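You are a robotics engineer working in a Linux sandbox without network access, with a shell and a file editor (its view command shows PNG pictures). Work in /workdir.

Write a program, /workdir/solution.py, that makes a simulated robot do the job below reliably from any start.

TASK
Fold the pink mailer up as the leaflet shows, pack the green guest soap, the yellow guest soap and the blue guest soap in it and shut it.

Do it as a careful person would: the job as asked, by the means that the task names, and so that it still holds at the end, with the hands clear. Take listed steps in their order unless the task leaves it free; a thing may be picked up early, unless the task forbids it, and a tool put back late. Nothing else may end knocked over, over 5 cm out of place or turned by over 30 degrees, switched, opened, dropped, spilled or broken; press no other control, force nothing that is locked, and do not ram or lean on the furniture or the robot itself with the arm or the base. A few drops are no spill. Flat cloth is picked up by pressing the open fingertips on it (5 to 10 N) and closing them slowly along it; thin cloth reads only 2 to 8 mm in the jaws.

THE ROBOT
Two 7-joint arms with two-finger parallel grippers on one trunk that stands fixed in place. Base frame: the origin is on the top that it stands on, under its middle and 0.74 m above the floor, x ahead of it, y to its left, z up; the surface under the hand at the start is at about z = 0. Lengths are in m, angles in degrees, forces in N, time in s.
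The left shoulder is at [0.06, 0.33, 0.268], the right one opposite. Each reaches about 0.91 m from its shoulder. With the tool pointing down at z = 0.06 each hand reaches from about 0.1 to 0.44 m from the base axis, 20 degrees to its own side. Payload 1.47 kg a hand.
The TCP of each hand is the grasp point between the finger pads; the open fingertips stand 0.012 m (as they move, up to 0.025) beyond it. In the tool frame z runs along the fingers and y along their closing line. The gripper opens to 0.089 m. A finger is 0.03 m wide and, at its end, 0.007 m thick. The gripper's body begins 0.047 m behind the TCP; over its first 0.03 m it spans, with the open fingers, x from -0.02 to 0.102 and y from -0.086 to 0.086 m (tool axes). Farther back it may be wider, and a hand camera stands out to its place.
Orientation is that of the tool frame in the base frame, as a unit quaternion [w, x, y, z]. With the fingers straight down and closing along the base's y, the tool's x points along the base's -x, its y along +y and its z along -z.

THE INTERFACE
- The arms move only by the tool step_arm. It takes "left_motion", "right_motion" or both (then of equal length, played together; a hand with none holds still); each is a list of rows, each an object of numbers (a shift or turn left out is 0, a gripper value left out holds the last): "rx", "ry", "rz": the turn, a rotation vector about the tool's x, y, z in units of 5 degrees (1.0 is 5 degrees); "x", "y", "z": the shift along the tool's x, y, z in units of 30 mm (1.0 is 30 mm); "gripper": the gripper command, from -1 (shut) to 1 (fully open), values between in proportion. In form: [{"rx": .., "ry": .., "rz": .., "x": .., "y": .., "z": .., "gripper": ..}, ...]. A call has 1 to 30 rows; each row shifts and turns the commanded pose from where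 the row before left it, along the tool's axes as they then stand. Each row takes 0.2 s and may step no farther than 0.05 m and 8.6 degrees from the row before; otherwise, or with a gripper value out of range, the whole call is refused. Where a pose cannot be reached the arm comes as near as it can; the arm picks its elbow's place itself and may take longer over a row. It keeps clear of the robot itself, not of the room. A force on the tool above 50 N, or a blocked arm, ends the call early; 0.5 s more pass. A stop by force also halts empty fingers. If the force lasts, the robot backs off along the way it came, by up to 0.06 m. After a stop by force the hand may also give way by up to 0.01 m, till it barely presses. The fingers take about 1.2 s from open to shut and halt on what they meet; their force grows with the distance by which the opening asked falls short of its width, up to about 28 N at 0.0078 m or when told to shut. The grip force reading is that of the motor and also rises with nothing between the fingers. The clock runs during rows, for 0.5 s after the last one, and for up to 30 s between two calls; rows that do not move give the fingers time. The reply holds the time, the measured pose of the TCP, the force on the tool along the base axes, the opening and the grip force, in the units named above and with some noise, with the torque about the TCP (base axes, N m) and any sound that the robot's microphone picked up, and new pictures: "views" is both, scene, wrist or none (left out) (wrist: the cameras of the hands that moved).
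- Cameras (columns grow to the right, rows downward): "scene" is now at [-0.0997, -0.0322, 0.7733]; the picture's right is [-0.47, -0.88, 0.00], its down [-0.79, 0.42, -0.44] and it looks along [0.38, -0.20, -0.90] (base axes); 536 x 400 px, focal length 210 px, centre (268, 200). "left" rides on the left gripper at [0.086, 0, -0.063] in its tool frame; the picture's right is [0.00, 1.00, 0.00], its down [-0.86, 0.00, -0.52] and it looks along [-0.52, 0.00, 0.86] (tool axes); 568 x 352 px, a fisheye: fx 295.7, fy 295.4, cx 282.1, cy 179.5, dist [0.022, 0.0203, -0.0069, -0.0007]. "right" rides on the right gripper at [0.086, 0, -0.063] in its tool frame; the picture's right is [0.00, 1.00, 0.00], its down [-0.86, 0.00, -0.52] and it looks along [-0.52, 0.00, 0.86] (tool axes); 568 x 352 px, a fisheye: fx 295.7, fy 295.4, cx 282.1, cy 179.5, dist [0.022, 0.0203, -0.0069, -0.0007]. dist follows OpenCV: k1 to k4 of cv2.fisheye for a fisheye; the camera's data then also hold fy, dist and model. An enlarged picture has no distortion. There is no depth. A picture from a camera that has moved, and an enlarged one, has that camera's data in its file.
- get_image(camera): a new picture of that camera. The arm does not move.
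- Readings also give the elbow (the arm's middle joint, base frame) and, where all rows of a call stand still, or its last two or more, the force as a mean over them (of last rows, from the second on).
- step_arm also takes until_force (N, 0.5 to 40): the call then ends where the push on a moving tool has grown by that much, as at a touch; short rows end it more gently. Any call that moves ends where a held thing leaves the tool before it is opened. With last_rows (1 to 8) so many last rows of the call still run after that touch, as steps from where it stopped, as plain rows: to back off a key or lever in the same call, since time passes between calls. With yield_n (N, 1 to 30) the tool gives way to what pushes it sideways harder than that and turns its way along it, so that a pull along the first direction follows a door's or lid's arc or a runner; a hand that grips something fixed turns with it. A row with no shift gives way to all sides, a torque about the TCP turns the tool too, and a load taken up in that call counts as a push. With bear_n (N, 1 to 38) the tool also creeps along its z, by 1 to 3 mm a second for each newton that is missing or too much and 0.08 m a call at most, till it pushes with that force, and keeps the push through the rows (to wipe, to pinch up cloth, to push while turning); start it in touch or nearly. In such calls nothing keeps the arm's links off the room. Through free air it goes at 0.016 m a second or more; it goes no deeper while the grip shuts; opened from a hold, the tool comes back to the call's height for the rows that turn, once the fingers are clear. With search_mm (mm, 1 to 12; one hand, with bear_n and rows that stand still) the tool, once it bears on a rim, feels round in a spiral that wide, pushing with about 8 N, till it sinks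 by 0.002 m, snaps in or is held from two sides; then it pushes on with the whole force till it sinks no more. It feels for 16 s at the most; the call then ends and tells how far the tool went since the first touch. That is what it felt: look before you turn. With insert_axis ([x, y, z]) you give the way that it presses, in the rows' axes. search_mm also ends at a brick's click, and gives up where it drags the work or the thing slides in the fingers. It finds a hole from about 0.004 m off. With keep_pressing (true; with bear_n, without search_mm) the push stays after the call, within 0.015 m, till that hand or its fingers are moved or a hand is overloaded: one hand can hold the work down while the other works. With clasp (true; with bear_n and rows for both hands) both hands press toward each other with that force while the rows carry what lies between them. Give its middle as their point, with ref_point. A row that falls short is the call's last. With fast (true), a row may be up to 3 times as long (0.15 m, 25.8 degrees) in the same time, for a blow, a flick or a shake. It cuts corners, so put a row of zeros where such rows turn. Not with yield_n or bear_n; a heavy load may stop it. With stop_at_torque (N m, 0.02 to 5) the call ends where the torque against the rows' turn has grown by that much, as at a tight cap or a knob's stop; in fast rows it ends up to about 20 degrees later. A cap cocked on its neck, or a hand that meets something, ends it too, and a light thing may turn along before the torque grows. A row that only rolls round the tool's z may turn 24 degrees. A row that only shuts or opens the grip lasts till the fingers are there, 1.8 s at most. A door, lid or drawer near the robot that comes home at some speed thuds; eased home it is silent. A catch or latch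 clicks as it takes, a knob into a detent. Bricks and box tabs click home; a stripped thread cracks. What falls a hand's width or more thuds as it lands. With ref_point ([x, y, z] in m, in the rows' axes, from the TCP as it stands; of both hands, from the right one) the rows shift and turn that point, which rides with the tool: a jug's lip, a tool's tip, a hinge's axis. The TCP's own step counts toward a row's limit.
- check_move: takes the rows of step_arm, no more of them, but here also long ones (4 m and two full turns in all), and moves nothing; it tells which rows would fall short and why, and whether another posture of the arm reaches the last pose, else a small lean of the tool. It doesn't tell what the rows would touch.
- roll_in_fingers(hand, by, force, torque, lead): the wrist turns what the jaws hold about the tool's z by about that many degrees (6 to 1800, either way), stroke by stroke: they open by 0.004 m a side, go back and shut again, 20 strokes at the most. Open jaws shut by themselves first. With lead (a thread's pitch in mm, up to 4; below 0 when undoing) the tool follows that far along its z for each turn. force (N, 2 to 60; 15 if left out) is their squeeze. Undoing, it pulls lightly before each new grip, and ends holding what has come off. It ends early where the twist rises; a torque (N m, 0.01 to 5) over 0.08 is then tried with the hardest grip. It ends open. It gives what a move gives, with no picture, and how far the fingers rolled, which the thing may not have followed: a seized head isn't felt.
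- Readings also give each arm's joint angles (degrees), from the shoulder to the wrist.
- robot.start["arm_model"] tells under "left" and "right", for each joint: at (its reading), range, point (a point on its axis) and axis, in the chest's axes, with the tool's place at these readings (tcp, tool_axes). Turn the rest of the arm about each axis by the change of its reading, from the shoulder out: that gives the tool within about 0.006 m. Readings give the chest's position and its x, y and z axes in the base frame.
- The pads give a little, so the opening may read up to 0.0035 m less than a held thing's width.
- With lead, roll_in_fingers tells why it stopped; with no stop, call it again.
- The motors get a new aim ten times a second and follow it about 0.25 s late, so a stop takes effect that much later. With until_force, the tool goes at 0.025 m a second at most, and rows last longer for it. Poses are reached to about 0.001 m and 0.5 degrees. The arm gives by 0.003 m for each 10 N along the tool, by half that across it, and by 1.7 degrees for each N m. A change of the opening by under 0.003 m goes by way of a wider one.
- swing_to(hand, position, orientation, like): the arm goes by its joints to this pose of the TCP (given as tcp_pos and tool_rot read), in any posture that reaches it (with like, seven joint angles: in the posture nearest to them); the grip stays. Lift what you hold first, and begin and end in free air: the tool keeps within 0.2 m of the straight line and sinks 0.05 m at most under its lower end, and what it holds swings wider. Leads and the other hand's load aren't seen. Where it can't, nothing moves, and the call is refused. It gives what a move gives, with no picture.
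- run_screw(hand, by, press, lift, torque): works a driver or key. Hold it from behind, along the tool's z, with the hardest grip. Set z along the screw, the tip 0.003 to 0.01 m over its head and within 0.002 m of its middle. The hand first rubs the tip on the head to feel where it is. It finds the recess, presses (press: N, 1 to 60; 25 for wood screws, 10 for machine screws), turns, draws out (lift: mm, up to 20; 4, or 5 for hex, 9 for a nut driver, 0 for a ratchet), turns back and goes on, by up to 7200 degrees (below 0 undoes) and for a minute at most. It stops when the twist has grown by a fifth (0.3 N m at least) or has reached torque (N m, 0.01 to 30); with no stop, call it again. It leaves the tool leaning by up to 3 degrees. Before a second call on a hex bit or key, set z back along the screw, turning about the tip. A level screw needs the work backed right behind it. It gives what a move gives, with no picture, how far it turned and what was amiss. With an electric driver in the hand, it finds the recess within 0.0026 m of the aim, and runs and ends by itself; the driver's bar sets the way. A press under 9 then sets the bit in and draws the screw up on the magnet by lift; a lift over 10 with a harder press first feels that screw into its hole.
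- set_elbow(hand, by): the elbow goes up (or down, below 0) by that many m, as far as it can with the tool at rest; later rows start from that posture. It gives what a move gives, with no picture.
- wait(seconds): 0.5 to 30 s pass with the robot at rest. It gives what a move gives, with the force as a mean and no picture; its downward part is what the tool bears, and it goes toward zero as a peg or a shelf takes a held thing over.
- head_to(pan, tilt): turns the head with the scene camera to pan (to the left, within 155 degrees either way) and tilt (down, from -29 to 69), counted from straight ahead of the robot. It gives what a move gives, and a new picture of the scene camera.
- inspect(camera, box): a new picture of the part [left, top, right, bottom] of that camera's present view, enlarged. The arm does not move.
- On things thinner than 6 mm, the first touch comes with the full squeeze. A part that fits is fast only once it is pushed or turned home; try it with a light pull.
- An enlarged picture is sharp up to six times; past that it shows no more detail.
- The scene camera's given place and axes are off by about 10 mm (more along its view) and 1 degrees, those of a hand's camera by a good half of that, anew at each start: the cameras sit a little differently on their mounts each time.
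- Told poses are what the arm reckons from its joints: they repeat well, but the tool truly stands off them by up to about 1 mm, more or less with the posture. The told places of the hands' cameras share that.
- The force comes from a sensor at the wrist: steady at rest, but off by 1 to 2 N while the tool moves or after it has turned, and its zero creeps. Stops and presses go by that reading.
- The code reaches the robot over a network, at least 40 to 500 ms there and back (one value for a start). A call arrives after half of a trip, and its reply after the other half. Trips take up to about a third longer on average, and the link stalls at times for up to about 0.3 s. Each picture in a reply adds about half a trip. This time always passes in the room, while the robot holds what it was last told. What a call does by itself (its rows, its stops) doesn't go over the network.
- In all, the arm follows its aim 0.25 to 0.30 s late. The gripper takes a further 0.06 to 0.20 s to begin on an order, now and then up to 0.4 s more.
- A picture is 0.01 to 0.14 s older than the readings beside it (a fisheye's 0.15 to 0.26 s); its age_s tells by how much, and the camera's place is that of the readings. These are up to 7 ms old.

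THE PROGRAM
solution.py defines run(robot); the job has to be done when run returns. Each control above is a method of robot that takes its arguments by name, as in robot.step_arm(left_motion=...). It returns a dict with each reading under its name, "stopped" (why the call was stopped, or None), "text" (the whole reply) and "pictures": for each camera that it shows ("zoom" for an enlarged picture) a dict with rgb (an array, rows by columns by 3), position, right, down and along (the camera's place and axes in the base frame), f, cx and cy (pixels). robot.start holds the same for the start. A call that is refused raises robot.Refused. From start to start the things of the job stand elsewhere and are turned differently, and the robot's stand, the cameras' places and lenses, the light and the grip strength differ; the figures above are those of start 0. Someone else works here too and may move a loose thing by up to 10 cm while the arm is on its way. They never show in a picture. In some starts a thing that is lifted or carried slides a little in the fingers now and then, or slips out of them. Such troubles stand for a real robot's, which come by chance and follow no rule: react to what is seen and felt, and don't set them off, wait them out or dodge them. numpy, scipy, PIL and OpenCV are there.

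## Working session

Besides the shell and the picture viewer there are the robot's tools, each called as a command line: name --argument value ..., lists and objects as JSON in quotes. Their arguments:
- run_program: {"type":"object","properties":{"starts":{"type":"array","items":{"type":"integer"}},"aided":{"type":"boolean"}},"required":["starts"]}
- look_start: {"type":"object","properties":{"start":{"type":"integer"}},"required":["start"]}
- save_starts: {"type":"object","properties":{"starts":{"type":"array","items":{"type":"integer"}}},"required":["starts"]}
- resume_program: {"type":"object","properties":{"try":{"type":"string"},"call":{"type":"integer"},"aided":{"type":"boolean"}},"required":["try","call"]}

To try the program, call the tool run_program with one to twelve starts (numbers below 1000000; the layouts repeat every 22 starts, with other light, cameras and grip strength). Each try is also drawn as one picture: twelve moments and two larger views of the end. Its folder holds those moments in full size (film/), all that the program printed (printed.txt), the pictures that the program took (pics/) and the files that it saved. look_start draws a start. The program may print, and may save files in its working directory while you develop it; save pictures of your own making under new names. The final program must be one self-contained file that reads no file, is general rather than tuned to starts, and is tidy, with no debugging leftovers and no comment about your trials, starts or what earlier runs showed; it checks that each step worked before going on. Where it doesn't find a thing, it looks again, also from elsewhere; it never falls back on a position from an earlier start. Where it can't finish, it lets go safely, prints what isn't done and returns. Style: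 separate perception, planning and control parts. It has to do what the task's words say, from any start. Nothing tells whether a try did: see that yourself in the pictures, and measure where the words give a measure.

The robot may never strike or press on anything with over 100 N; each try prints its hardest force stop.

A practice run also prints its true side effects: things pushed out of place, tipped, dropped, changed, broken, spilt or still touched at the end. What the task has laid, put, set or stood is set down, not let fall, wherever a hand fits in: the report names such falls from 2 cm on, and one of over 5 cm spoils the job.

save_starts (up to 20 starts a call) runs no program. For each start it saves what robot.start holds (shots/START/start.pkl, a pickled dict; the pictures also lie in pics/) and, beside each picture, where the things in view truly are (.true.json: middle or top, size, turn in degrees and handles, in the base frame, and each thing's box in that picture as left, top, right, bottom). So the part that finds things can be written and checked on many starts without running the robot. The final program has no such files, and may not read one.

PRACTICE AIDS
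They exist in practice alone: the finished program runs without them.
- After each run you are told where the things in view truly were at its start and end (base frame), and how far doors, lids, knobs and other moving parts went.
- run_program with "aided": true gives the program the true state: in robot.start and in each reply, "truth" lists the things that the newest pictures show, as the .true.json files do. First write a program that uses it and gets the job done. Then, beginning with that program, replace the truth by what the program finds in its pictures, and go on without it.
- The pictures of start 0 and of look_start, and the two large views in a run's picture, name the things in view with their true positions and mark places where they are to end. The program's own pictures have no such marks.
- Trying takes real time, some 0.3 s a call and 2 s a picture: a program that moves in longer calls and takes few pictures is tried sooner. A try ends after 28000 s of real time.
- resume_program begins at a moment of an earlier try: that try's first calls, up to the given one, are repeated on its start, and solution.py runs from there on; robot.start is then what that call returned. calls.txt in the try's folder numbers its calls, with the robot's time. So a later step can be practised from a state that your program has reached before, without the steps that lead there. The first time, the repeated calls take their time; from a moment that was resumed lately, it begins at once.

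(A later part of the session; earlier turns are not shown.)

```bash
cd /workdir && cat src/*.py | diff - solution.py && echo same && wc -l src/*.py && ls
```

```text
same
   319 src/a_base.py
   441 src/b_perception.py
   637 src/c_planning.py
   170 src/d_control.py
   479 src/e_job.py
  2046 total
__pycache__
dev
keep
mont.py
pics
runs
shots
solution.py
src
start0
```

run_program --starts '[56,57,58,59,60,61,62,63,64,65]'

```text
start 56: the program ran to its end; ended at 1634 s after 726 calls; force stops 0; side effects: none; picture: runs/107_start56/film.png
truly, at the start (base frame, m): pink mailer middle [0.155, 0.151, 0.002], turned -59.0 degrees; green guest soap middle [0.233, 0.556, 0.01], turned -136.0 degrees; pink mailer inside top [0.159, 0.153, 0.003], turned -59.0 degrees; yellow guest soap middle [0.13, 0.664, 0.01], turned 79.0 degrees; blue guest soap middle [0.348, -0.021, 0.01], turned -76.0 degrees; mailer leaflet middle [0.511, 0.195, 0.133], turned -91.0 degrees; pink mailer right lid wing middle [0.346, 0.138, 0.002], turned to 0.0 degrees (shut 90.0, open 0.0); pink mailer right back ear middle [0.284, 0.087, 0.002], turned to 0.0 degrees (shut 90.0, open 0.0); pink mailer right inner wall middle [0.254, -0.01, 0.002], turned to 0.0 degrees (shut 90.0, open 0.0); pink mailer right wall top middle [0.239, 0.015, 0.002], turned to 0.0 degrees (shut 90.0, open 0.0); pink mailer right outer wall middle [0.223, 0.04, 0.002], turned to -0.0 degrees (shut 90.0, open 0.0); pink mailer tuck flap middle [0.349, 0.27, 0.002], turned to -0.0 degrees (shut 90.0, open 0.0); pink mailer lid middle [0.287, 0.232, 0.002], turned to -0.0 degrees (shut 90.0, open 0.0); pink mailer back wall middle [0.222, 0.192, 0.002], turned to -0.0 degrees (shut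 90.0, open 0.0); pink mailer right front ear middle [0.154, 0.007, 0.002], turned to -0.0 degrees (shut 90.0, open 0.0); coffee soap bar middle [0.378, 0.63, 0.029], turned -92.0 degrees
truly, at the end (base frame, m): pink mailer middle [0.274, -0.054, 0.002], turned -90.0 degrees; green guest soap middle [0.278, 0.001, 0.013], turned 0.0 degrees; pink mailer inside top [0.278, -0.054, 0.003], turned -90.0 degrees; yellow guest soap middle [0.13, 0.664, 0.01], turned 79.0 degrees; blue guest soap middle [0.425, -0.265, 0.01], turned 10.0 degrees; pink mailer tuck flap middle [0.324, -0.054, 0.177], turned to 0.1 degrees (shut 90.0, open 0.0); pink mailer right lid wing middle [0.326, -0.166, 0.105], turned to 0.1 degrees (shut 90.0, open 0.0); pink mailer left lid wing middle [0.327, 0.057, 0.105], turned to 0.0 degrees (shut 90.0, open 0.0); pink mailer right wall top middle [0.273, -0.154, 0.055], turned to 86.5 degrees (shut 90.0, open 0.0); pink mailer lid middle [0.327, -0.054, 0.104], turned to 5.9 degrees (shut 90.0, open 0.0); pink mailer right outer wall middle [0.273, -0.158, 0.028], turned to 89.4 degrees (shut 90.0, open 0.0); pink mailer right inner wall middle [0.273, -0.151, 0.029], turned to 92.7 degrees (shut 90.0, open 0.0); mailer leaflet middle [0.511, 0.195, 0.133], turned -91.0 degrees; pink mailer left wall top middle [0.274, 0.046, 0.055], turned to 84.8 degrees (shut 90.0, open 0.0); pink mailer back wall middle [0.327, -0.054, 0.028], turned to 86.3 degrees (shut 90.0, open 0.0); pink mailer left outer wall middle [0.274, 0.049, 0.028], turned to 89.4 degrees (shut 90.0, open 0.0)
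truly, parts that move: pink mailer right lid wing turns from 90 (shut) to 0 (open) degrees: 0 at the start, 0 to 0.2 on the way, 0.1 at the end; pink mailer right back ear turns from 90 (shut) to 0 (open) degrees: 0 at the start, -25.3 to 166.3 on the way, 89.5 at the end; pink mailer right inner wall turns from 90 (shut) to 0 (open) degrees: 0 at the start, 0 to 108.7 on the way, 92.7 at the end; pink mailer right wall top turns from 90 (shut) to 0 (open) degrees: 0 at the start, -0.4 to 90.3 on the way, 86.5 at the end; pink mailer right outer wall turns from 90 (shut) to 0 (open) degrees: -0 at the start, -0 to 90.8 on the way, 89.4 at the end; pink mailer tuck flap turns from 90 (shut) to 0 (open) degrees: -0 at the start, -0.2 to 3.6 on the way, 0.1 at the end; pink mailer lid turns from 90 (shut) to 0 (open) degrees: -0 at the start, -0 to 19.8 on the way, 5.9 at the end; pink mailer back wall turns from 90 (shut) to 0 (open) degrees: -0 at the start, -0 to 146.7 on the way, 86.3 at the end
pack next: stopped in row 30 (left hand): the held thing left the tool; the commanded pose is now the measured one
pack next: the yellow soap is no longer where it was
pack next: the yellow soap is no longer where it was
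pack next: the yellow soap is no longer where it was
pack next: the yellow soap is no longer where it was
pack next: the yellow soap is no longer where it was
pack next: the yellow soap is no longer where it was
pack next: the yellow soap is no longer where it was
pack next: the yellow soap is no longer where it was
pack next: the yellow soap is no longer where it was
pack next: the yellow soap is no longer where it was
Not done, nor anything after it: packing the soaps: yellow, blue.

start 57: the program ran to its end; ended at 2437 s after 947 calls; force stops 1, the hardest at 50 N; side effects: none; picture: runs/107_start57/film.png
truly, at the start (base frame, m): pink mailer middle [0.146, -0.118, 0.002], turned -68.0 degrees; green guest soap middle [0.104, 0.143, 0.01], turned 48.0 degrees; pink mailer inside top [0.15, -0.116, 0.003], turned -68.0 degrees; yellow guest soap middle [0.284, 0.232, 0.01], turned -72.0 degrees; blue guest soap middle [0.224, -0.389, 0.01], turned -42.0 degrees; pink mailer tuck flap middle [0.357, -0.034, 0.002], turned to -0.0 degrees (shut 90.0, open 0.0); mailer leaflet middle [0.512, -0.21, 0.133], turned -94.0 degrees; coffee soap bar middle [0.378, 0.23, 0.029], turned -92.0 degrees; pink mailer lid middle [0.29, -0.061, 0.002], turned to -0.0 degrees (shut 90.0, open 0.0); pink mailer left lid wing middle [0.249, 0.043, 0.002], turned to 0.0 degrees (shut 90.0, open 0.0); pink mailer right lid wing middle [0.331, -0.164, 0.002], turned to 0.0 degrees (shut 90.0, open 0.0); pink mailer back wall middle [0.219, -0.089, 0.002], turned to -0.0 degrees (shut 90.0, open 0.0); pink mailer right inner wall middle [0.215, -0.293, 0.002], turned to 0.0 degrees (shut 90.0, open 0.0); pink mailer left back ear middle [0.172,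 0.024, 0.002], turned to 0.0 degrees (shut 90.0, open 0.0); pink mailer right back ear middle [0.262, -0.203, 0.002], turned to 0.0 degrees (shut 90.0, open 0.0); pink mailer right wall top middle [0.205, -0.266, 0.002], turned to 0.0 degrees (shut 90.0, open 0.0)
truly, at the end (base frame, m): pink mailer middle [0.285, -0.148, 0.002], turned -91.0 degrees; pink mailer right wall top middle [0.284, -0.248, 0.055], turned to 85.8 degrees (shut 90.0, open 0.0); pink mailer lid middle [0.285, -0.148, 0.053], turned to 90.4 degrees (shut 90.0, open 0.0); pink mailer right lid wing middle [0.284, -0.238, 0.034], turned to 95.6 degrees (shut 90.0, open 0.0); pink mailer right inner wall middle [0.284, -0.244, 0.029], turned to 93.4 degrees (shut 90.0, open 0.0); pink mailer right outer wall middle [0.284, -0.251, 0.028], turned to 89.5 degrees (shut 90.0, open 0.0); coffee soap bar middle [0.378, 0.23, 0.029], turned -92.0 degrees; mailer leaflet middle [0.512, -0.21, 0.133], turned -94.0 degrees; pink mailer back wall middle [0.336, -0.148, 0.028], turned to 91.4 degrees (shut 90.0, open 0.0); pink mailer tuck flap middle [0.236, -0.147, 0.028], turned to 89.2 degrees (shut 90.0, open 0.0); pink mailer front wall middle [0.233, -0.147, 0.028], turned to 89.0 degrees (shut 90.0, open 0.0); pink mailer left wall top middle [0.286, -0.047, 0.055], turned to 86.7 degrees (shut 90.0, open 0.0); pink mailer left lid wing middle [0.287, -0.057, 0.034], turned to 93.8 degrees (shut 90.0, open 0.0); pink mailer left inner wall middle [0.286, -0.051, 0.029], turned to 92.5 degrees (shut 90.0, open 0.0); pink mailer left outer wall middle [0.287, -0.044, 0.028], turned to 89.5 degrees (shut 90.0, open 0.0); pink mailer left front ear middle [0.257, -0.047, 0.027], turned to 89.8 degrees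 (shut 90.0, open 0.0)
truly, parts that move: pink mailer tuck flap turns from 90 (shut) to 0 (open) degrees: -0 at the start, -0.3 to 116.3 on the way, 89.2 at the end; pink mailer lid turns from 90 (shut) to 0 (open) degrees: -0 at the start, -0 to 90.4 on the way, 90.4 at the end; pink mailer left lid wing turns from 90 (shut) to 0 (open) degrees: 0 at the start, 0 to 161.5 on the way, 93.8 at the end; pink mailer right lid wing turns from 90 (shut) to 0 (open) degrees: 0 at the start, 0 to 163.2 on the way, 95.6 at the end; pink mailer back wall turns from 90 (shut) to 0 (open) degrees: -0 at the start, -0 to 146.3 on the way, 91.4 at the end; pink mailer right inner wall turns from 90 (shut) to 0 (open) degrees: 0 at the start, 0 to 108.5 on the way, 93.4 at the end; pink mailer left back ear turns from 90 (shut) to 0 (open) degrees: 0 at the start, -24.1 to 165.8 on the way, 89.4 at the end; pink mailer right back ear turns from 90 (shut) to 0 (open) degrees: 0 at the start, -11.1 to 169.6 on the way, 89.8 at the end
park one: stopped in row 10 (left hand): the held thing left the tool; the commanded pose is now the measured one
pack next: stopped in row 24 (right hand): the held thing left the tool; the commanded pose is now the measured one
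press lid: stopped in row 18 (left hand): the force on the tool passed its limit at 50 N (the readings are from after the stop); the commanded pose is now the measured one
The mailer is folded, packed and shut.

start 58: the program ran to its end; ended at 2091 s after 921 calls; force stops 0; side effects: none; picture: runs/107_start58/film.png
truly, at the start (base frame, m): pink mailer middle [0.179, -0.127, 0.002], turned 109.0 degrees; green guest soap middle [0.094, -0.469, 0.01], turned 63.0 degrees; pink mailer inside top [0.175, -0.129, 0.003], turned 109.0 degrees; yellow guest soap middle [0.212, -0.416, 0.01], turned -77.0 degrees; blue guest soap middle [0.058, 0.168, 0.01], turned 107.0 degrees; pink mailer front wall middle [0.252, -0.102, 0.002], turned to 0.0 degrees (shut 90.0, open 0.0); pink mailer left front ear middle [0.29, -0.219, 0.002], turned to -0.0 degrees (shut 90.0, open 0.0); pink mailer right front ear middle [0.212, 0.013, 0.002], turned to -0.0 degrees (shut 90.0, open 0.0); pink mailer left outer wall middle [0.22, -0.25, 0.002], turned to -0.0 degrees (shut 90.0, open 0.0); pink mailer left wall top middle [0.23, -0.279, 0.002], turned to -0.0 degrees (shut 90.0, open 0.0); pink mailer right outer wall middle [0.137, -0.004, 0.002], turned to -0.0 degrees (shut 90.0, open 0.0); pink mailer left inner wall middle [0.239, -0.306, 0.002], turned to 0.0 degrees (shut 90.0, open 0.0); pink mailer right wall top middle [0.127, 0.024, 0.002], turned to 0.0 degrees (shut 90.0, open 0.0); pink mailer right inner wall middle [0.118, 0.052, 0.002], turned to 0.0 degrees (shut 90.0, open 0.0); pink mailer back wall middle [0.104, -0.152, 0.002], turned to -0.0 degrees (shut 90.0, open 0.0); coffee soap bar middle [-0.128, -0.48, 0.029],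 turned 88.0 degrees
truly, at the end (base frame, m): pink mailer middle [0.268, -0.147, 0.002], turned -90.0 degrees; pink mailer right wall top middle [0.268, -0.247, 0.055], turned to 83.1 degrees (shut 90.0, open 0.0); pink mailer lid middle [0.268, -0.147, 0.053], turned to 90.0 degrees (shut 90.0, open 0.0); pink mailer right lid wing middle [0.268, -0.237, 0.034], turned to 96.9 degrees (shut 90.0, open 0.0); pink mailer right inner wall middle [0.268, -0.244, 0.03], turned to 96.0 degrees (shut 90.0, open 0.0); pink mailer right outer wall middle [0.268, -0.251, 0.028], turned to 89.5 degrees (shut 90.0, open 0.0); pink mailer right front ear middle [0.237, -0.247, 0.028], turned to 89.4 degrees (shut 90.0, open 0.0); pink mailer back wall middle [0.319, -0.147, 0.028], turned to 91.4 degrees (shut 90.0, open 0.0); pink mailer tuck flap middle [0.219, -0.147, 0.029], turned to 89.5 degrees (shut 90.0, open 0.0); pink mailer front wall middle [0.215, -0.147, 0.028], turned to 87.4 degrees (shut 90.0, open 0.0); pink mailer left wall top middle [0.268, -0.047, 0.055], turned to 86.2 degrees (shut 90.0, open 0.0); pink mailer left lid wing middle [0.268, -0.057, 0.034], turned to 96.4 degrees (shut 90.0, open 0.0); pink mailer left inner wall middle [0.268, -0.051, 0.029], turned to 93.0 degrees (shut 90.0, open 0.0); pink mailer left outer wall middle [0.268, -0.044, 0.028], turned to 89.5 degrees (shut 90.0, open 0.0); pink mailer left front ear middle [0.238, -0.047, 0.028], turned to 89.6 degrees (shut 90.0, open 0.0)
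truly, parts that move: pink mailer front wall turns from 90 (shut) to 0 (open) degrees: 0 at the start, 0 to 145.1 on the way, 87.4 at the end; pink mailer left front ear turns from 90 (shut) to 0 (open) degrees: -0 at the start, -25 to 172 on the way, 89.6 at the end; pink mailer right front ear turns from 90 (shut) to 0 (open) degrees: -0 at the start, -25 to 172 on the way, 89.4 at the end; pink mailer left outer wall turns from 90 (shut) to 0 (open) degrees: -0 at the start, -0.1 to 90.7 on the way, 89.5 at the end; pink mailer left wall top turns from 90 (shut) to 0 (open) degrees: -0 at the start, -0.4 to 92.4 on the way, 86.2 at the end; pink mailer right outer wall turns from 90 (shut) to 0 (open) degrees: -0 at the start, -0 to 90.8 on the way, 89.5 at the end; pink mailer left inner wall turns from 90 (shut) to 0 (open) degrees: 0 at the start, 0 to 108 on the way, 93 at the end; pink mailer right wall top turns from 90 (shut) to 0 (open) degrees: 0 at the start, 0 to 94.3 on the way, 83.1 at the end
The mailer is folded, packed and shut.

start 59: the program ran to its end; ended at 2208 s after 918 calls; force stops 0; side effects: none; picture: runs/107_start59/film.png
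truly, at the start (base frame, m): pink mailer middle [0.145, -0.091, 0.002], turned -69.0 degrees; green guest soap middle [0.244, 0.174, 0.01], turned 36.0 degrees; pink mailer inside top [0.149, -0.09, 0.003], turned -69.0 degrees; yellow guest soap middle [0.104, 0.168, 0.01], turned -33.0 degrees; blue guest soap middle [0.209, -0.464, 0.01], turned -15.0 degrees; mailer leaflet middle [0.482, -0.213, 0.133], turned -104.0 degrees; pink mailer tuck flap middle [0.357, -0.009, 0.002], turned to -0.0 degrees (shut 90.0, open 0.0); pink mailer lid middle [0.289, -0.035, 0.002], turned to -0.0 degrees (shut 90.0, open 0.0); pink mailer right lid wing middle [0.33, -0.139, 0.002], turned to 0.0 degrees (shut 90.0, open 0.0); pink mailer left lid wing middle [0.249, 0.069, 0.002], turned to 0.0 degrees (shut 90.0, open 0.0); coffee soap bar middle [0.378, 0.23, 0.029], turned -92.0 degrees; pink mailer back wall middle [0.218, -0.063, 0.002], turned to -0.0 degrees (shut 90.0, open 0.0); pink mailer right back ear middle [0.261, -0.177, 0.002], turned to 0.0 degrees (shut 90.0, open 0.0); pink mailer left back ear middle [0.172, 0.051, 0.002], turned to 0.0 degrees (shut 90.0, open 0.0); pink mailer right outer wall middle [0.192, -0.212, 0.002], turned to -0.0 degrees (shut 90.0, open 0.0); pink mailer right wall top middle [0.203, -0.24, 0.002], turned to 0.0 degrees (shut 90.0, open 0.0)
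truly, at the end (base frame, m): pink mailer middle [0.287, -0.149, 0.002], turned -90.0 degrees; pink mailer right wall top middle [0.286, -0.25, 0.055], turned to 85.4 degrees (shut 90.0, open 0.0); pink mailer lid middle [0.287, -0.149, 0.054], turned to 89.6 degrees (shut 90.0, open 0.0); pink mailer right lid wing middle [0.286, -0.239, 0.035], turned to 96.0 degrees (shut 90.0, open 0.0); mailer leaflet middle [0.482, -0.213, 0.133], turned -104.0 degrees; pink mailer right inner wall middle [0.286, -0.246, 0.029], turned to 93.8 degrees (shut 90.0, open 0.0); pink mailer right outer wall middle [0.286, -0.253, 0.028], turned to 89.5 degrees (shut 90.0, open 0.0); coffee soap bar middle [0.378, 0.23, 0.029], turned -92.0 degrees; pink mailer back wall middle [0.338, -0.15, 0.028], turned to 91.4 degrees (shut 90.0, open 0.0); pink mailer tuck flap middle [0.238, -0.149, 0.029], turned to 89.9 degrees (shut 90.0, open 0.0); pink mailer front wall middle [0.235, -0.149, 0.028], turned to 88.6 degrees (shut 90.0, open 0.0); pink mailer left wall top middle [0.287, -0.049, 0.055], turned to 86.4 degrees (shut 90.0, open 0.0); pink mailer left lid wing middle [0.287, -0.059, 0.035], turned to 95.7 degrees (shut 90.0, open 0.0); pink mailer left inner wall middle [0.287, -0.053, 0.029], turned to 92.9 degrees (shut 90.0, open 0.0); pink mailer left outer wall middle [0.287, -0.046, 0.028], turned to 89.5 degrees (shut 90.0, open 0.0); pink mailer left front ear middle [0.258, -0.049, 0.027], turned to 89.9 degrees (shut 90.0, open 0.0)
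truly, parts that move: pink mailer tuck flap turns from 90 (shut) to 0 (open) degrees: -0 at the start, -0.3 to 115.3 on the way, 89.9 at the end; pink mailer lid turns from 90 (shut) to 0 (open) degrees: -0 at the start, -0 to 89.7 on the way, 89.6 at the end; pink mailer right lid wing turns from 90 (shut) to 0 (open) degrees: 0 at the start, 0 to 164 on the way, 96 at the end; pink mailer left lid wing turns from 90 (shut) to 0 (open) degrees: 0 at the start, 0 to 163.7 on the way, 95.7 at the end; pink mailer back wall turns from 90 (shut) to 0 (open) degrees: -0 at the start, -0 to 146.9 on the way, 91.4 at the end; pink mailer right back ear turns from 90 (shut) to 0 (open) degrees: 0 at the start, -12.2 to 169.9 on the way, 89.4 at the end; pink mailer left back ear turns from 90 (shut) to 0 (open) degrees: 0 at the start, -25.8 to 165.7 on the way, 89.4 at the end; pink mailer right outer wall turns from 90 (shut) to 0 (open) degrees: -0 at the start, -0 to 89.9 on the way, 89.5 at the end
park one: stopped in row 22 (left hand): the held thing left the tool; the commanded pose is now the measured one
pack next: stopped in row 30 (right hand): the held thing left the tool; the commanded pose is now the measured one
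The mailer is folded, packed and shut.

start 60: the program ran to its end; ended at 1950 s after 883 calls; force stops 1, the hardest at 50 N; side effects: none; picture: runs/107_start60/film.png
truly, at the start (base frame, m): pink mailer middle [0.143, -0.046, 0.002], turned -88.0 degrees; green guest soap middle [0.342, 0.171, 0.01], turned -135.0 degrees; pink mailer inside top [0.147, -0.045, 0.003], turned -88.0 degrees; yellow guest soap middle [0.183, 0.256, 0.01], turned 6.0 degrees; blue guest soap middle [0.217, -0.326, 0.01], turned 120.0 degrees; mailer leaflet middle [0.503, -0.093, 0.133], turned -93.0 degrees; pink mailer right lid wing middle [0.303, -0.15, 0.002], turned to 0.0 degrees (shut 90.0, open 0.0); pink mailer tuck flap middle [0.371, -0.036, 0.002], turned to -0.0 degrees (shut 90.0, open 0.0); pink mailer left lid wing middle [0.294, 0.072, 0.002], turned to 0.0 degrees (shut 90.0, open 0.0); coffee soap bar middle [0.378, 0.33, 0.029], turned -92.0 degrees; pink mailer lid middle [0.298, -0.039, 0.002], turned to -0.0 degrees (shut 90.0, open 0.0); pink mailer left back ear middle [0.215, 0.08, 0.002], turned to 0.0 degrees (shut 90.0, open 0.0); pink mailer right back ear middle [0.225, -0.164, 0.002], turned to 0.0 degrees (shut 90.0, open 0.0); pink mailer back wall middle [0.222, -0.042, 0.002], turned to -0.0 degrees (shut 90.0, open 0.0); pink mailer left inner wall middle [0.135, 0.143, 0.002], turned to 0.0 degrees (shut 90.0, open 0.0); pink mailer left wall top middle [0.137, 0.114, 0.002], turned to -0.0 degrees (shut 90.0, open 0.0)
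truly, at the end (base frame, m): pink mailer middle [0.289, -0.15, 0.002], turned -91.0 degrees; pink mailer right wall top middle [0.287, -0.25, 0.055], turned to 86.3 degrees (shut 90.0, open 0.0); pink mailer lid middle [0.29, -0.15, 0.052], turned to 92.5 degrees (shut 90.0, open 0.0); pink mailer right lid wing middle [0.289, -0.24, 0.033], turned to 95.6 degrees (shut 90.0, open 0.0); pink mailer right inner wall middle [0.287, -0.247, 0.029], turned to 92.9 degrees (shut 90.0, open 0.0); pink mailer right outer wall middle [0.287, -0.254, 0.028], turned to 89.5 degrees (shut 90.0, open 0.0); pink mailer back wall middle [0.34, -0.151, 0.028], turned to 90.0 degrees (shut 90.0, open 0.0); coffee soap bar middle [0.378, 0.33, 0.029], turned -92.0 degrees; pink mailer tuck flap middle [0.24, -0.149, 0.027], turned to 86.8 degrees (shut 90.0, open 0.0); pink mailer front wall middle [0.236, -0.149, 0.028], turned to 88.0 degrees (shut 90.0, open 0.0); pink mailer left wall top middle [0.29, -0.05, 0.055], turned to 87.2 degrees (shut 90.0, open 0.0); mailer leaflet middle [0.503, -0.093, 0.133], turned -93.0 degrees; pink mailer left lid wing middle [0.292, -0.06, 0.033], turned to 94.4 degrees (shut 90.0, open 0.0); pink mailer left inner wall middle [0.29, -0.054, 0.029], turned to 92.0 degrees (shut 90.0, open 0.0); pink mailer left outer wall middle [0.29, -0.047, 0.028], turned to 89.5 degrees (shut 90.0, open 0.0); pink mailer left front ear middle [0.26, -0.05, 0.027], turned to 89.6 degrees (shut 90.0, open 0.0)
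truly, parts that move: pink mailer right lid wing turns from 90 (shut) to 0 (open) degrees: 0 at the start, 0 to 163.6 on the way, 95.6 at the end; pink mailer tuck flap turns from 90 (shut) to 0 (open) degrees: -0 at the start, -0.2 to 114.3 on the way, 86.8 at the end; pink mailer left lid wing turns from 90 (shut) to 0 (open) degrees: 0 at the start, 0 to 164.1 on the way, 94.4 at the end; pink mailer lid turns from 90 (shut) to 0 (open) degrees: -0 at the start, -0 to 92.6 on the way, 92.5 at the end; pink mailer left back ear turns from 90 (shut) to 0 (open) degrees: 0 at the start, -22.6 to 163.5 on the way, 89.4 at the end; pink mailer right back ear turns from 90 (shut) to 0 (open) degrees: 0 at the start, -22.6 to 169 on the way, 89.4 at the end; pink mailer back wall turns from 90 (shut) to 0 (open) degrees: -0 at the start, -0 to 145.7 on the way, 90 at the end; pink mailer left inner wall turns from 90 (shut) to 0 (open) degrees: 0 at the start, 0 to 108.3 on the way, 92 at the end
press lid: stopped in row 6 (right hand): the force on the tool passed its limit at 50 N (the readings are from after the stop); the commanded pose is now the measured one
The mailer is folded, packed and shut.

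start 61: the program ran to its end; ended at 2030 s after 898 calls; force stops 0; side effects: none; picture: runs/107_start61/film.png
truly, at the start (base frame, m): pink mailer middle [0.146, -0.009, 0.002], turned -96.0 degrees; green guest soap middle [0.308, 0.194, 0.01], turned 11.0 degrees; pink mailer inside top [0.15, -0.009, 0.003], turned -96.0 degrees; yellow guest soap middle [0.191, 0.273, 0.01], turned -173.0 degrees; blue guest soap middle [0.37, -0.271, 0.01], turned -147.0 degrees; coffee soap bar middle [0.378, 0.33, 0.029], turned -92.0 degrees; mailer leaflet middle [0.503, 0.03, 0.133], turned -81.0 degrees; pink mailer left lid wing middle [0.312, 0.085, 0.002], turned to 0.0 degrees (shut 90.0, open 0.0); pink mailer tuck flap middle [0.372, -0.033, 0.002], turned to -0.0 degrees (shut 90.0, open 0.0); pink mailer lid middle [0.3, -0.025, 0.002], turned to -0.0 degrees (shut 90.0, open 0.0); pink mailer left back ear middle [0.235, 0.105, 0.002], turned to 0.0 degrees (shut 90.0, open 0.0); pink mailer right lid wing middle [0.289, -0.136, 0.002], turned to 0.0 degrees (shut 90.0, open 0.0); pink mailer left inner wall middle [0.166, 0.179, 0.002], turned to 0.0 degrees (shut 90.0, open 0.0); pink mailer left wall top middle [0.163, 0.15, 0.002], turned to -0.0 degrees (shut 90.0, open 0.0); pink mailer back wall middle [0.224, -0.017, 0.002], turned to -0.0 degrees (shut 90.0, open 0.0); pink mailer left outer wall middle [0.16, 0.12, 0.002], turned to -0.0 degrees (shut 90.0, open 0.0)
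truly, at the end (base frame, m): pink mailer middle [0.287, -0.146, 0.002], turned -90.0 degrees; pink mailer right wall top middle [0.286, -0.246, 0.055], turned to 87.0 degrees (shut 90.0, open 0.0); pink mailer lid middle [0.287, -0.146, 0.053], turned to 90.4 degrees (shut 90.0, open 0.0); pink mailer right lid wing middle [0.287, -0.236, 0.034], turned to 95.2 degrees (shut 90.0, open 0.0); pink mailer right inner wall middle [0.286, -0.242, 0.029], turned to 92.2 degrees (shut 90.0, open 0.0); pink mailer right outer wall middle [0.286, -0.249, 0.028], turned to 89.5 degrees (shut 90.0, open 0.0); pink mailer back wall middle [0.338, -0.146, 0.028], turned to 91.4 degrees (shut 90.0, open 0.0); coffee soap bar middle [0.378, 0.33, 0.029], turned -92.0 degrees; pink mailer tuck flap middle [0.238, -0.145, 0.028], turned to 89.0 degrees (shut 90.0, open 0.0); pink mailer front wall middle [0.234, -0.145, 0.028], turned to 87.5 degrees (shut 90.0, open 0.0); pink mailer left wall top middle [0.288, -0.046, 0.055], turned to 87.3 degrees (shut 90.0, open 0.0); pink mailer left lid wing middle [0.288, -0.054, 0.034], turned to 92.0 degrees (shut 90.0, open 0.0); pink mailer left inner wall middle [0.288, -0.049, 0.029], turned to 91.9 degrees (shut 90.0, open 0.0); pink mailer left outer wall middle [0.288, -0.042, 0.028], turned to 89.5 degrees (shut 90.0, open 0.0); pink mailer left front ear middle [0.257, -0.046, 0.028], turned to 89.7 degrees (shut 90.0, open 0.0); mailer leaflet middle [0.503, 0.03, 0.133], turned -81.0 degrees
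truly, parts that move: pink mailer left lid wing turns from 90 (shut) to 0 (open) degrees: 0 at the start, 0 to 163.2 on the way, 92 at the end; pink mailer tuck flap turns from 90 (shut) to 0 (open) degrees: -0 at the start, -0 to 114.1 on the way, 89 at the end; pink mailer lid turns from 90 (shut) to 0 (open) degrees: -0 at the start, -0 to 90.5 on the way, 90.4 at the end; pink mailer left back ear turns from 90 (shut) to 0 (open) degrees: 0 at the start, -25.7 to 165.3 on the way, 89.4 at the end; pink mailer right lid wing turns from 90 (shut) to 0 (open) degrees: 0 at the start, 0 to 162.8 on the way, 95.2 at the end; pink mailer left inner wall turns from 90 (shut) to 0 (open) degrees: 0 at the start, 0 to 108.8 on the way, 91.9 at the end; pink mailer left wall top turns from 90 (shut) to 0 (open) degrees: -0 at the start, -0.4 to 97.7 on the way, 87.3 at the end; pink mailer back wall turns from 90 (shut) to 0 (open) degrees: -0 at the start, -0 to 146.8 on the way, 91.4 at the end
pack next: stopped in row 11 (left hand): the held thing left the tool; the commanded pose is now the measured one
The mailer is folded, packed and shut.

start 62: the program ran to its end; ended at 1509 s after 628 calls; force stops 0; side effects: none; picture: runs/107_start62/film.png
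truly, at the start (base frame, m): pink mailer middle [0.125, 0.064, 0.002], turned -83.0 degrees; green guest soap middle [0.159, 0.512, 0.01], turned -73.0 degrees; pink mailer inside top [0.129, 0.065, 0.003], turned -83.0 degrees; yellow guest soap middle [0.05, 0.492, 0.01], turned -137.0 degrees; blue guest soap middle [0.275, -0.238, 0.01], turned -85.0 degrees; mailer leaflet middle [0.493, 0.171, 0.133], turned -97.0 degrees; pink mailer tuck flap middle [0.35, 0.091, 0.002], turned to -0.0 degrees (shut 90.0, open 0.0); pink mailer right lid wing middle [0.292, -0.028, 0.002], turned to 0.0 degrees (shut 90.0, open 0.0); pink mailer lid middle [0.278, 0.082, 0.002], turned to 0.0 degrees (shut 90.0, open 0.0); pink mailer left lid wing middle [0.266, 0.193, 0.002], turned to 0.0 degrees (shut 90.0, open 0.0); pink mailer back wall middle [0.202, 0.073, 0.002], turned to 0.0 degrees (shut 90.0, open 0.0); pink mailer right back ear middle [0.215, -0.048, 0.002], turned to 0.0 degrees (shut 90.0, open 0.0); pink mailer left back ear middle [0.187, 0.194, 0.002], turned to 0.0 degrees (shut 90.0, open 0.0); pink mailer right outer wall middle [0.14, -0.065, 0.002], turned to -0.0 degrees (shut 90.0, open 0.0); pink mailer right wall top middle [0.143, -0.095, 0.002], turned to -0.0 degrees (shut 90.0, open 0.0); pink mailer right inner wall middle [0.147, -0.123, 0.002], turned to -0.0 degrees (shut 90.0, open 0.0)
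truly, at the end (base frame, m): pink mailer middle [0.275, -0.054, 0.002], turned -90.0 degrees; green guest soap middle [0.159, 0.512, 0.01], turned -73.0 degrees; pink mailer inside top [0.279, -0.054, 0.003], turned -90.0 degrees; yellow guest soap middle [0.276, 0.0, 0.013], turned -1.0 degrees; blue guest soap middle [0.309, -0.352, 0.01], turned 175.0 degrees; pink mailer tuck flap middle [0.324, -0.054, 0.177], turned to 0.0 degrees (shut 90.0, open 0.0); pink mailer right lid wing middle [0.327, -0.166, 0.105], turned to 0.5 degrees (shut 90.0, open 0.0); pink mailer left lid wing middle [0.328, 0.057, 0.105], turned to 0.5 degrees (shut 90.0, open 0.0); pink mailer right wall top middle [0.274, -0.154, 0.055], turned to 85.9 degrees (shut 90.0, open 0.0); pink mailer lid middle [0.328, -0.054, 0.104], turned to 7.3 degrees (shut 90.0, open 0.0); mailer leaflet middle [0.493, 0.171, 0.133], turned -97.0 degrees; pink mailer right outer wall middle [0.274, -0.158, 0.028], turned to 89.4 degrees (shut 90.0, open 0.0); pink mailer right inner wall middle [0.274, -0.151, 0.029], turned to 93.3 degrees (shut 90.0, open 0.0); pink mailer left wall top middle [0.276, 0.046, 0.055], turned to 85.0 degrees (shut 90.0, open 0.0); pink mailer back wall middle [0.328, -0.054, 0.028], turned to 85.8 degrees (shut 90.0, open 0.0); pink mailer left outer wall middle [0.276, 0.049, 0.028], turned to 89.5 degrees (shut 90.0, open 0.0)
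truly, parts that move: pink mailer tuck flap turns from 90 (shut) to 0 (open) degrees: -0 at the start, -0.1 to 3.7 on the way, 0 at the end; pink mailer right lid wing turns from 90 (shut) to 0 (open) degrees: 0 at the start, 0 to 2 on the way, 0.5 at the end; pink mailer lid turns from 90 (shut) to 0 (open) degrees: 0 at the start, 0 to 19.6 on the way, 7.3 at the end; pink mailer left lid wing turns from 90 (shut) to 0 (open) degrees: 0 at the start, 0 to 1.3 on the way, 0.5 at the end; pink mailer back wall turns from 90 (shut) to 0 (open) degrees: 0 at the start, 0 to 145.7 on the way, 85.8 at the end; pink mailer right back ear turns from 90 (shut) to 0 (open) degrees: 0 at the start, -22.6 to 164.9 on the way, 89.4 at the end; pink mailer left back ear turns from 90 (shut) to 0 (open) degrees: 0 at the start, -22.6 to 169.7 on the way, 89.6 at the end; pink mailer right outer wall turns from 90 (shut) to 0 (open) degrees: -0 at the start, -0 to 90.3 on the way, 89.4 at the end
pack next: the yellow soap is no longer where it was
pack next: no soap can be set aside
pack next: no soap can be set aside
pack next: no soap can be set aside
pack next: no soap can be set aside
pack next: no soap can be set aside
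pack next: no soap can be set aside
pack next: no soap can be set aside
pack next: no soap can be set aside
pack next: no soap can be set aside
Not done, nor anything after it: packing the soaps: green, yellow, blue.

start 63: the program ran to its end; ended at 1896 s after 849 calls; force stops 0; side effects: none; picture: runs/107_start63/film.png
truly, at the start (base frame, m): pink mailer middle [0.211, -0.078, 0.002], turned 102.0 degrees; green guest soap middle [0.201, -0.417, 0.01], turned -145.0 degrees; pink mailer inside top [0.207, -0.078, 0.003], turned 102.0 degrees; yellow guest soap middle [0.29, -0.405, 0.01], turned 84.0 degrees; blue guest soap middle [0.225, 0.336, 0.01], turned 30.0 degrees; pink mailer front wall middle [0.287, -0.061, 0.002], turned to 0.0 degrees (shut 90.0, open 0.0); pink mailer left front ear middle [0.313, -0.18, 0.002], turned to -0.0 degrees (shut 90.0, open 0.0); pink mailer right front ear middle [0.26, 0.058, 0.002], turned to -0.0 degrees (shut 90.0, open 0.0); pink mailer left outer wall middle [0.239, -0.204, 0.002], turned to -0.0 degrees (shut 90.0, open 0.0); pink mailer right outer wall middle [0.183, 0.049, 0.002], turned to -0.0 degrees (shut 90.0, open 0.0); pink mailer left wall top middle [0.246, -0.234, 0.002], turned to -0.0 degrees (shut 90.0, open 0.0); pink mailer left inner wall middle [0.252, -0.262, 0.002], turned to 0.0 degrees (shut 90.0, open 0.0); pink mailer right wall top middle [0.177, 0.079, 0.002], turned to 0.0 degrees (shut 90.0, open 0.0); pink mailer right inner wall middle [0.171, 0.107, 0.002], turned to 0.0 degrees (shut 90.0, open 0.0); pink mailer back wall middle [0.135, -0.094, 0.002], turned to -0.0 degrees (shut 90.0, open 0.0); coffee soap bar middle [-0.028, -0.48, 0.029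], turned 88.0 degrees
truly, at the end (base frame, m): pink mailer middle [0.288, -0.146, 0.002], turned -91.0 degrees; pink mailer right wall top middle [0.286, -0.246, 0.055], turned to 85.2 degrees (shut 90.0, open 0.0); pink mailer lid middle [0.288, -0.146, 0.053], turned to 90.6 degrees (shut 90.0, open 0.0); pink mailer right lid wing middle [0.287, -0.236, 0.034], turned to 95.4 degrees (shut 90.0, open 0.0); pink mailer right inner wall middle [0.286, -0.242, 0.029], turned to 94.0 degrees (shut 90.0, open 0.0); pink mailer right outer wall middle [0.286, -0.249, 0.028], turned to 89.5 degrees (shut 90.0, open 0.0); pink mailer right front ear middle [0.256, -0.245, 0.028], turned to 89.4 degrees (shut 90.0, open 0.0); pink mailer back wall middle [0.338, -0.146, 0.028], turned to 91.4 degrees (shut 90.0, open 0.0); pink mailer tuck flap middle [0.239, -0.145, 0.028], turned to 88.9 degrees (shut 90.0, open 0.0); pink mailer front wall middle [0.235, -0.145, 0.028], turned to 87.2 degrees (shut 90.0, open 0.0); pink mailer left wall top middle [0.289, -0.046, 0.055], turned to 86.5 degrees (shut 90.0, open 0.0); pink mailer left lid wing middle [0.289, -0.055, 0.034], turned to 95.2 degrees (shut 90.0, open 0.0); pink mailer left inner wall middle [0.289, -0.049, 0.029], turned to 92.7 degrees (shut 90.0, open 0.0); pink mailer left outer wall middle [0.289, -0.042, 0.028], turned to 89.5 degrees (shut 90.0, open 0.0); pink mailer left front ear middle [0.259, -0.045, 0.028], turned to 89.8 degrees (shut 90.0, open 0.0)
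truly, parts that move: pink mailer front wall turns from 90 (shut) to 0 (open) degrees: 0 at the start, -0.1 to 145.3 on the way, 87.2 at the end; pink mailer left front ear turns from 90 (shut) to 0 (open) degrees: -0 at the start, -25.5 to 172 on the way, 89.8 at the end; pink mailer right front ear turns from 90 (shut) to 0 (open) degrees: -0 at the start, -25.5 to 172 on the way, 89.4 at the end; pink mailer left outer wall turns from 90 (shut) to 0 (open) degrees: -0 at the start, -0 to 90.6 on the way, 89.5 at the end; pink mailer right outer wall turns from 90 (shut) to 0 (open) degrees: -0 at the start, -0 to 90.8 on the way, 89.5 at the end; pink mailer left wall top turns from 90 (shut) to 0 (open) degrees: -0 at the start, -0.4 to 92.9 on the way, 86.5 at the end; pink mailer left inner wall turns from 90 (shut) to 0 (open) degrees: 0 at the start, 0 to 108 on the way, 92.7 at the end; pink mailer right wall top turns from 90 (shut) to 0 (open) degrees: 0 at the start, 0 to 97.5 on the way, 85.2 at the end
The mailer is folded, packed and shut.

start 64: the program ran to its end; ended at 2025 s after 845 calls; force stops 0; side effects: none; picture: runs/107_start64/film.png
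truly, at the start (base frame, m): pink mailer middle [0.134, 0.133, 0.002], turned -98.0 degrees; green guest soap middle [0.178, 0.525, 0.01], turned -72.0 degrees; pink mailer inside top [0.138, 0.132, 0.003], turned -98.0 degrees; yellow guest soap middle [0.289, 0.392, 0.01], turned 166.0 degrees; blue guest soap middle [0.284, -0.109, 0.01], turned 164.0 degrees; mailer leaflet middle [0.494, 0.103, 0.133], turned -91.0 degrees; coffee soap bar middle [0.378, 0.53, 0.029], turned -92.0 degrees; pink mailer tuck flap middle [0.36, 0.102, 0.002], turned to -0.0 degrees (shut 90.0, open 0.0); pink mailer right lid wing middle [0.273, 0.002, 0.002], turned to 0.0 degrees (shut 90.0, open 0.0); pink mailer lid middle [0.287, 0.112, 0.002], turned to -0.0 degrees (shut 90.0, open 0.0); pink mailer left lid wing middle [0.303, 0.222, 0.002], turned to 0.0 degrees (shut 90.0, open 0.0); pink mailer left back ear middle [0.227, 0.244, 0.002], turned to 0.0 degrees (shut 90.0, open 0.0); pink mailer left inner wall middle [0.16, 0.32, 0.002], turned to 0.0 degrees (shut 90.0, open 0.0); pink mailer right back ear middle [0.194, 0.001, 0.002], turned to 0.0 degrees (shut 90.0, open 0.0); pink mailer back wall middle [0.212, 0.122, 0.002], turned to -0.0 degrees (shut 90.0, open 0.0); pink mailer left wall top middle [0.156, 0.291, 0.002], turned to -0.0 degrees (shut 90.0, open 0.0)
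truly, at the end (base frame, m): pink mailer middle [0.286, 0.144, 0.002], turned -89.0 degrees; pink mailer left wall top middle [0.285, 0.244, 0.055], turned to 87.1 degrees (shut 90.0, open 0.0); pink mailer lid middle [0.286, 0.144, 0.053], turned to 90.5 degrees (shut 90.0, open 0.0); pink mailer left lid wing middle [0.285, 0.234, 0.034], turned to 95.2 degrees (shut 90.0, open 0.0); pink mailer left inner wall middle [0.285, 0.24, 0.029], turned to 92.1 degrees (shut 90.0, open 0.0); pink mailer left outer wall middle [0.285, 0.247, 0.028], turned to 89.5 degrees (shut 90.0, open 0.0); pink mailer back wall middle [0.337, 0.144, 0.028], turned to 91.4 degrees (shut 90.0, open 0.0); pink mailer tuck flap middle [0.237, 0.143, 0.028], turned to 89.0 degrees (shut 90.0, open 0.0); pink mailer front wall middle [0.234, 0.143, 0.028], turned to 88.6 degrees (shut 90.0, open 0.0); mailer leaflet middle [0.494, 0.103, 0.133], turned -91.0 degrees; pink mailer right wall top middle [0.288, 0.043, 0.055], turned to 86.0 degrees (shut 90.0, open 0.0); pink mailer right lid wing middle [0.288, 0.054, 0.034], turned to 95.6 degrees (shut 90.0, open 0.0); pink mailer right inner wall middle [0.288, 0.047, 0.029], turned to 93.2 degrees (shut 90.0, open 0.0); pink mailer right outer wall middle [0.288, 0.04, 0.028], turned to 89.5 degrees (shut 90.0, open 0.0); pink mailer right front ear middle [0.258, 0.043, 0.027], turned to 89.5 degrees (shut 90.0, open 0.0); coffee soap bar middle [0.378, 0.53, 0.029], turned -92.0 degrees
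truly, parts that move: pink mailer tuck flap turns from 90 (shut) to 0 (open) degrees: -0 at the start, -0.2 to 116.3 on the way, 89 at the end; pink mailer right lid wing turns from 90 (shut) to 0 (open) degrees: 0 at the start, 0 to 163.6 on the way, 95.6 at the end; pink mailer lid turns from 90 (shut) to 0 (open) degrees: -0 at the start, -0 to 90.6 on the way, 90.5 at the end; pink mailer left lid wing turns from 90 (shut) to 0 (open) degrees: 0 at the start, 0 to 162.5 on the way, 95.2 at the end; pink mailer left back ear turns from 90 (shut) to 0 (open) degrees: 0 at the start, -24.6 to 168.9 on the way, 89.7 at the end; pink mailer left inner wall turns from 90 (shut) to 0 (open) degrees: 0 at the start, 0 to 108.9 on the way, 92.1 at the end; pink mailer right back ear turns from 90 (shut) to 0 (open) degrees: 0 at the start, -24.6 to 167.1 on the way, 89.4 at the end; pink mailer back wall turns from 90 (shut) to 0 (open) degrees: -0 at the start, -0 to 146.4 on the way, 91.4 at the end
The mailer is folded, packed and shut.

start 65: the program ran to its end; ended at 2104 s after 907 calls; force stops 0; side effects: none; picture: runs/107_start65/film.png
truly, at the start (base frame, m): pink mailer middle [0.133, 0.114, 0.002], turned -84.0 degrees; green guest soap middle [0.255, 0.354, 0.01], turned 51.0 degrees; pink mailer inside top [0.137, 0.114, 0.003], turned -84.0 degrees; yellow guest soap middle [0.125, 0.482, 0.01], turned 91.0 degrees; blue guest soap middle [0.272, -0.146, 0.01], turned -18.0 degrees; mailer leaflet middle [0.468, 0.23, 0.133], turned -79.0 degrees; pink mailer right lid wing middle [0.299, 0.019, 0.002], turned to 0.0 degrees (shut 90.0, open 0.0); pink mailer tuck flap middle [0.359, 0.137, 0.002], turned to -0.0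 degrees (shut 90.0, open 0.0); pink mailer lid middle [0.287, 0.129, 0.002], turned to -0.0 degrees (shut 90.0, open 0.0); pink mailer right back ear middle [0.222, 0.0, 0.002], turned to 0.0 degrees (shut 90.0, open 0.0); pink mailer back wall middle [0.211, 0.121, 0.002], turned to -0.0 degrees (shut 90.0, open 0.0); pink mailer left lid wing middle [0.276, 0.24, 0.002], turned to 0.0 degrees (shut 90.0, open 0.0); coffee soap bar middle [0.378, 0.53, 0.029], turned -92.0 degrees; pink mailer right outer wall middle [0.146, -0.016, 0.002], turned to -0.0 degrees (shut 90.0, open 0.0); pink mailer right wall top middle [0.149, -0.045, 0.002], turned to 0.0 degrees (shut 90.0, open 0.0); pink mailer right inner wall middle [0.152, -0.074, 0.002], turned to 0.0 degrees (shut 90.0, open 0.0)
truly, at the end (base frame, m): pink mailer middle [0.285, 0.147, 0.002], turned -89.0 degrees; pink mailer left wall top middle [0.284, 0.247, 0.055], turned to 87.0 degrees (shut 90.0, open 0.0); mailer leaflet middle [0.468, 0.23, 0.133], turned -79.0 degrees; pink mailer lid middle [0.285, 0.147, 0.054], turned to 89.7 degrees (shut 90.0, open 0.0); pink mailer left lid wing middle [0.284, 0.237, 0.035], turned to 95.3 degrees (shut 90.0, open 0.0); pink mailer left inner wall middle [0.284, 0.243, 0.029], turned to 92.2 degrees (shut 90.0, open 0.0); pink mailer left outer wall middle [0.284, 0.25, 0.028], turned to 89.5 degrees (shut 90.0, open 0.0); pink mailer back wall middle [0.336, 0.147, 0.028], turned to 91.4 degrees (shut 90.0, open 0.0); pink mailer tuck flap middle [0.236, 0.146, 0.029], turned to 89.8 degrees (shut 90.0, open 0.0); pink mailer front wall middle [0.233, 0.146, 0.028], turned to 88.7 degrees (shut 90.0, open 0.0); pink mailer right wall top middle [0.286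, 0.046, 0.055], turned to 86.8 degrees (shut 90.0, open 0.0); pink mailer right lid wing middle [0.286, 0.056, 0.034], turned to 93.4 degrees (shut 90.0, open 0.0); pink mailer right inner wall middle [0.286, 0.05, 0.029], turned to 92.4 degrees (shut 90.0, open 0.0); pink mailer right outer wall middle [0.286, 0.043, 0.028], turned to 89.5 degrees (shut 90.0, open 0.0); pink mailer right front ear middle [0.256, 0.046, 0.027], turned to 89.8 degrees (shut 90.0, open 0.0); coffee soap bar middle [0.378, 0.53, 0.029], turned -92.0 degrees
truly, parts that move: pink mailer right lid wing turns from 90 (shut) to 0 (open) degrees: 0 at the start, 0 to 161 on the way, 93.4 at the end; pink mailer tuck flap turns from 90 (shut) to 0 (open) degrees: -0 at the start, -0.3 to 117.1 on the way, 89.8 at the end; pink mailer lid turns from 90 (shut) to 0 (open) degrees: -0 at the start, -0 to 89.8 on the way, 89.7 at the end; pink mailer right back ear turns from 90 (shut) to 0 (open) degrees: 0 at the start, -24.2 to 167 on the way, 89.4 at the end; pink mailer back wall turns from 90 (shut) to 0 (open) degrees: -0 at the start, -0 to 146.3 on the way, 91.4 at the end; pink mailer left lid wing turns from 90 (shut) to 0 (open) degrees: 0 at the start, 0 to 162.8 on the way, 95.3 at the end; pink mailer right outer wall turns from 90 (shut) to 0 (open) degrees: -0 at the start, -0 to 90.5 on the way, 89.5 at the end; pink mailer right wall top turns from 90 (shut) to 0 (open) degrees: 0 at the start, -0.4 to 89.5 on the way, 86.8 at the end
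park one: the fingers did not close on the soap
pack next: stopped in row 15 (left hand): the held thing left the tool; the commanded pose is now the measured one
The mailer is folded, packed and shut.
```

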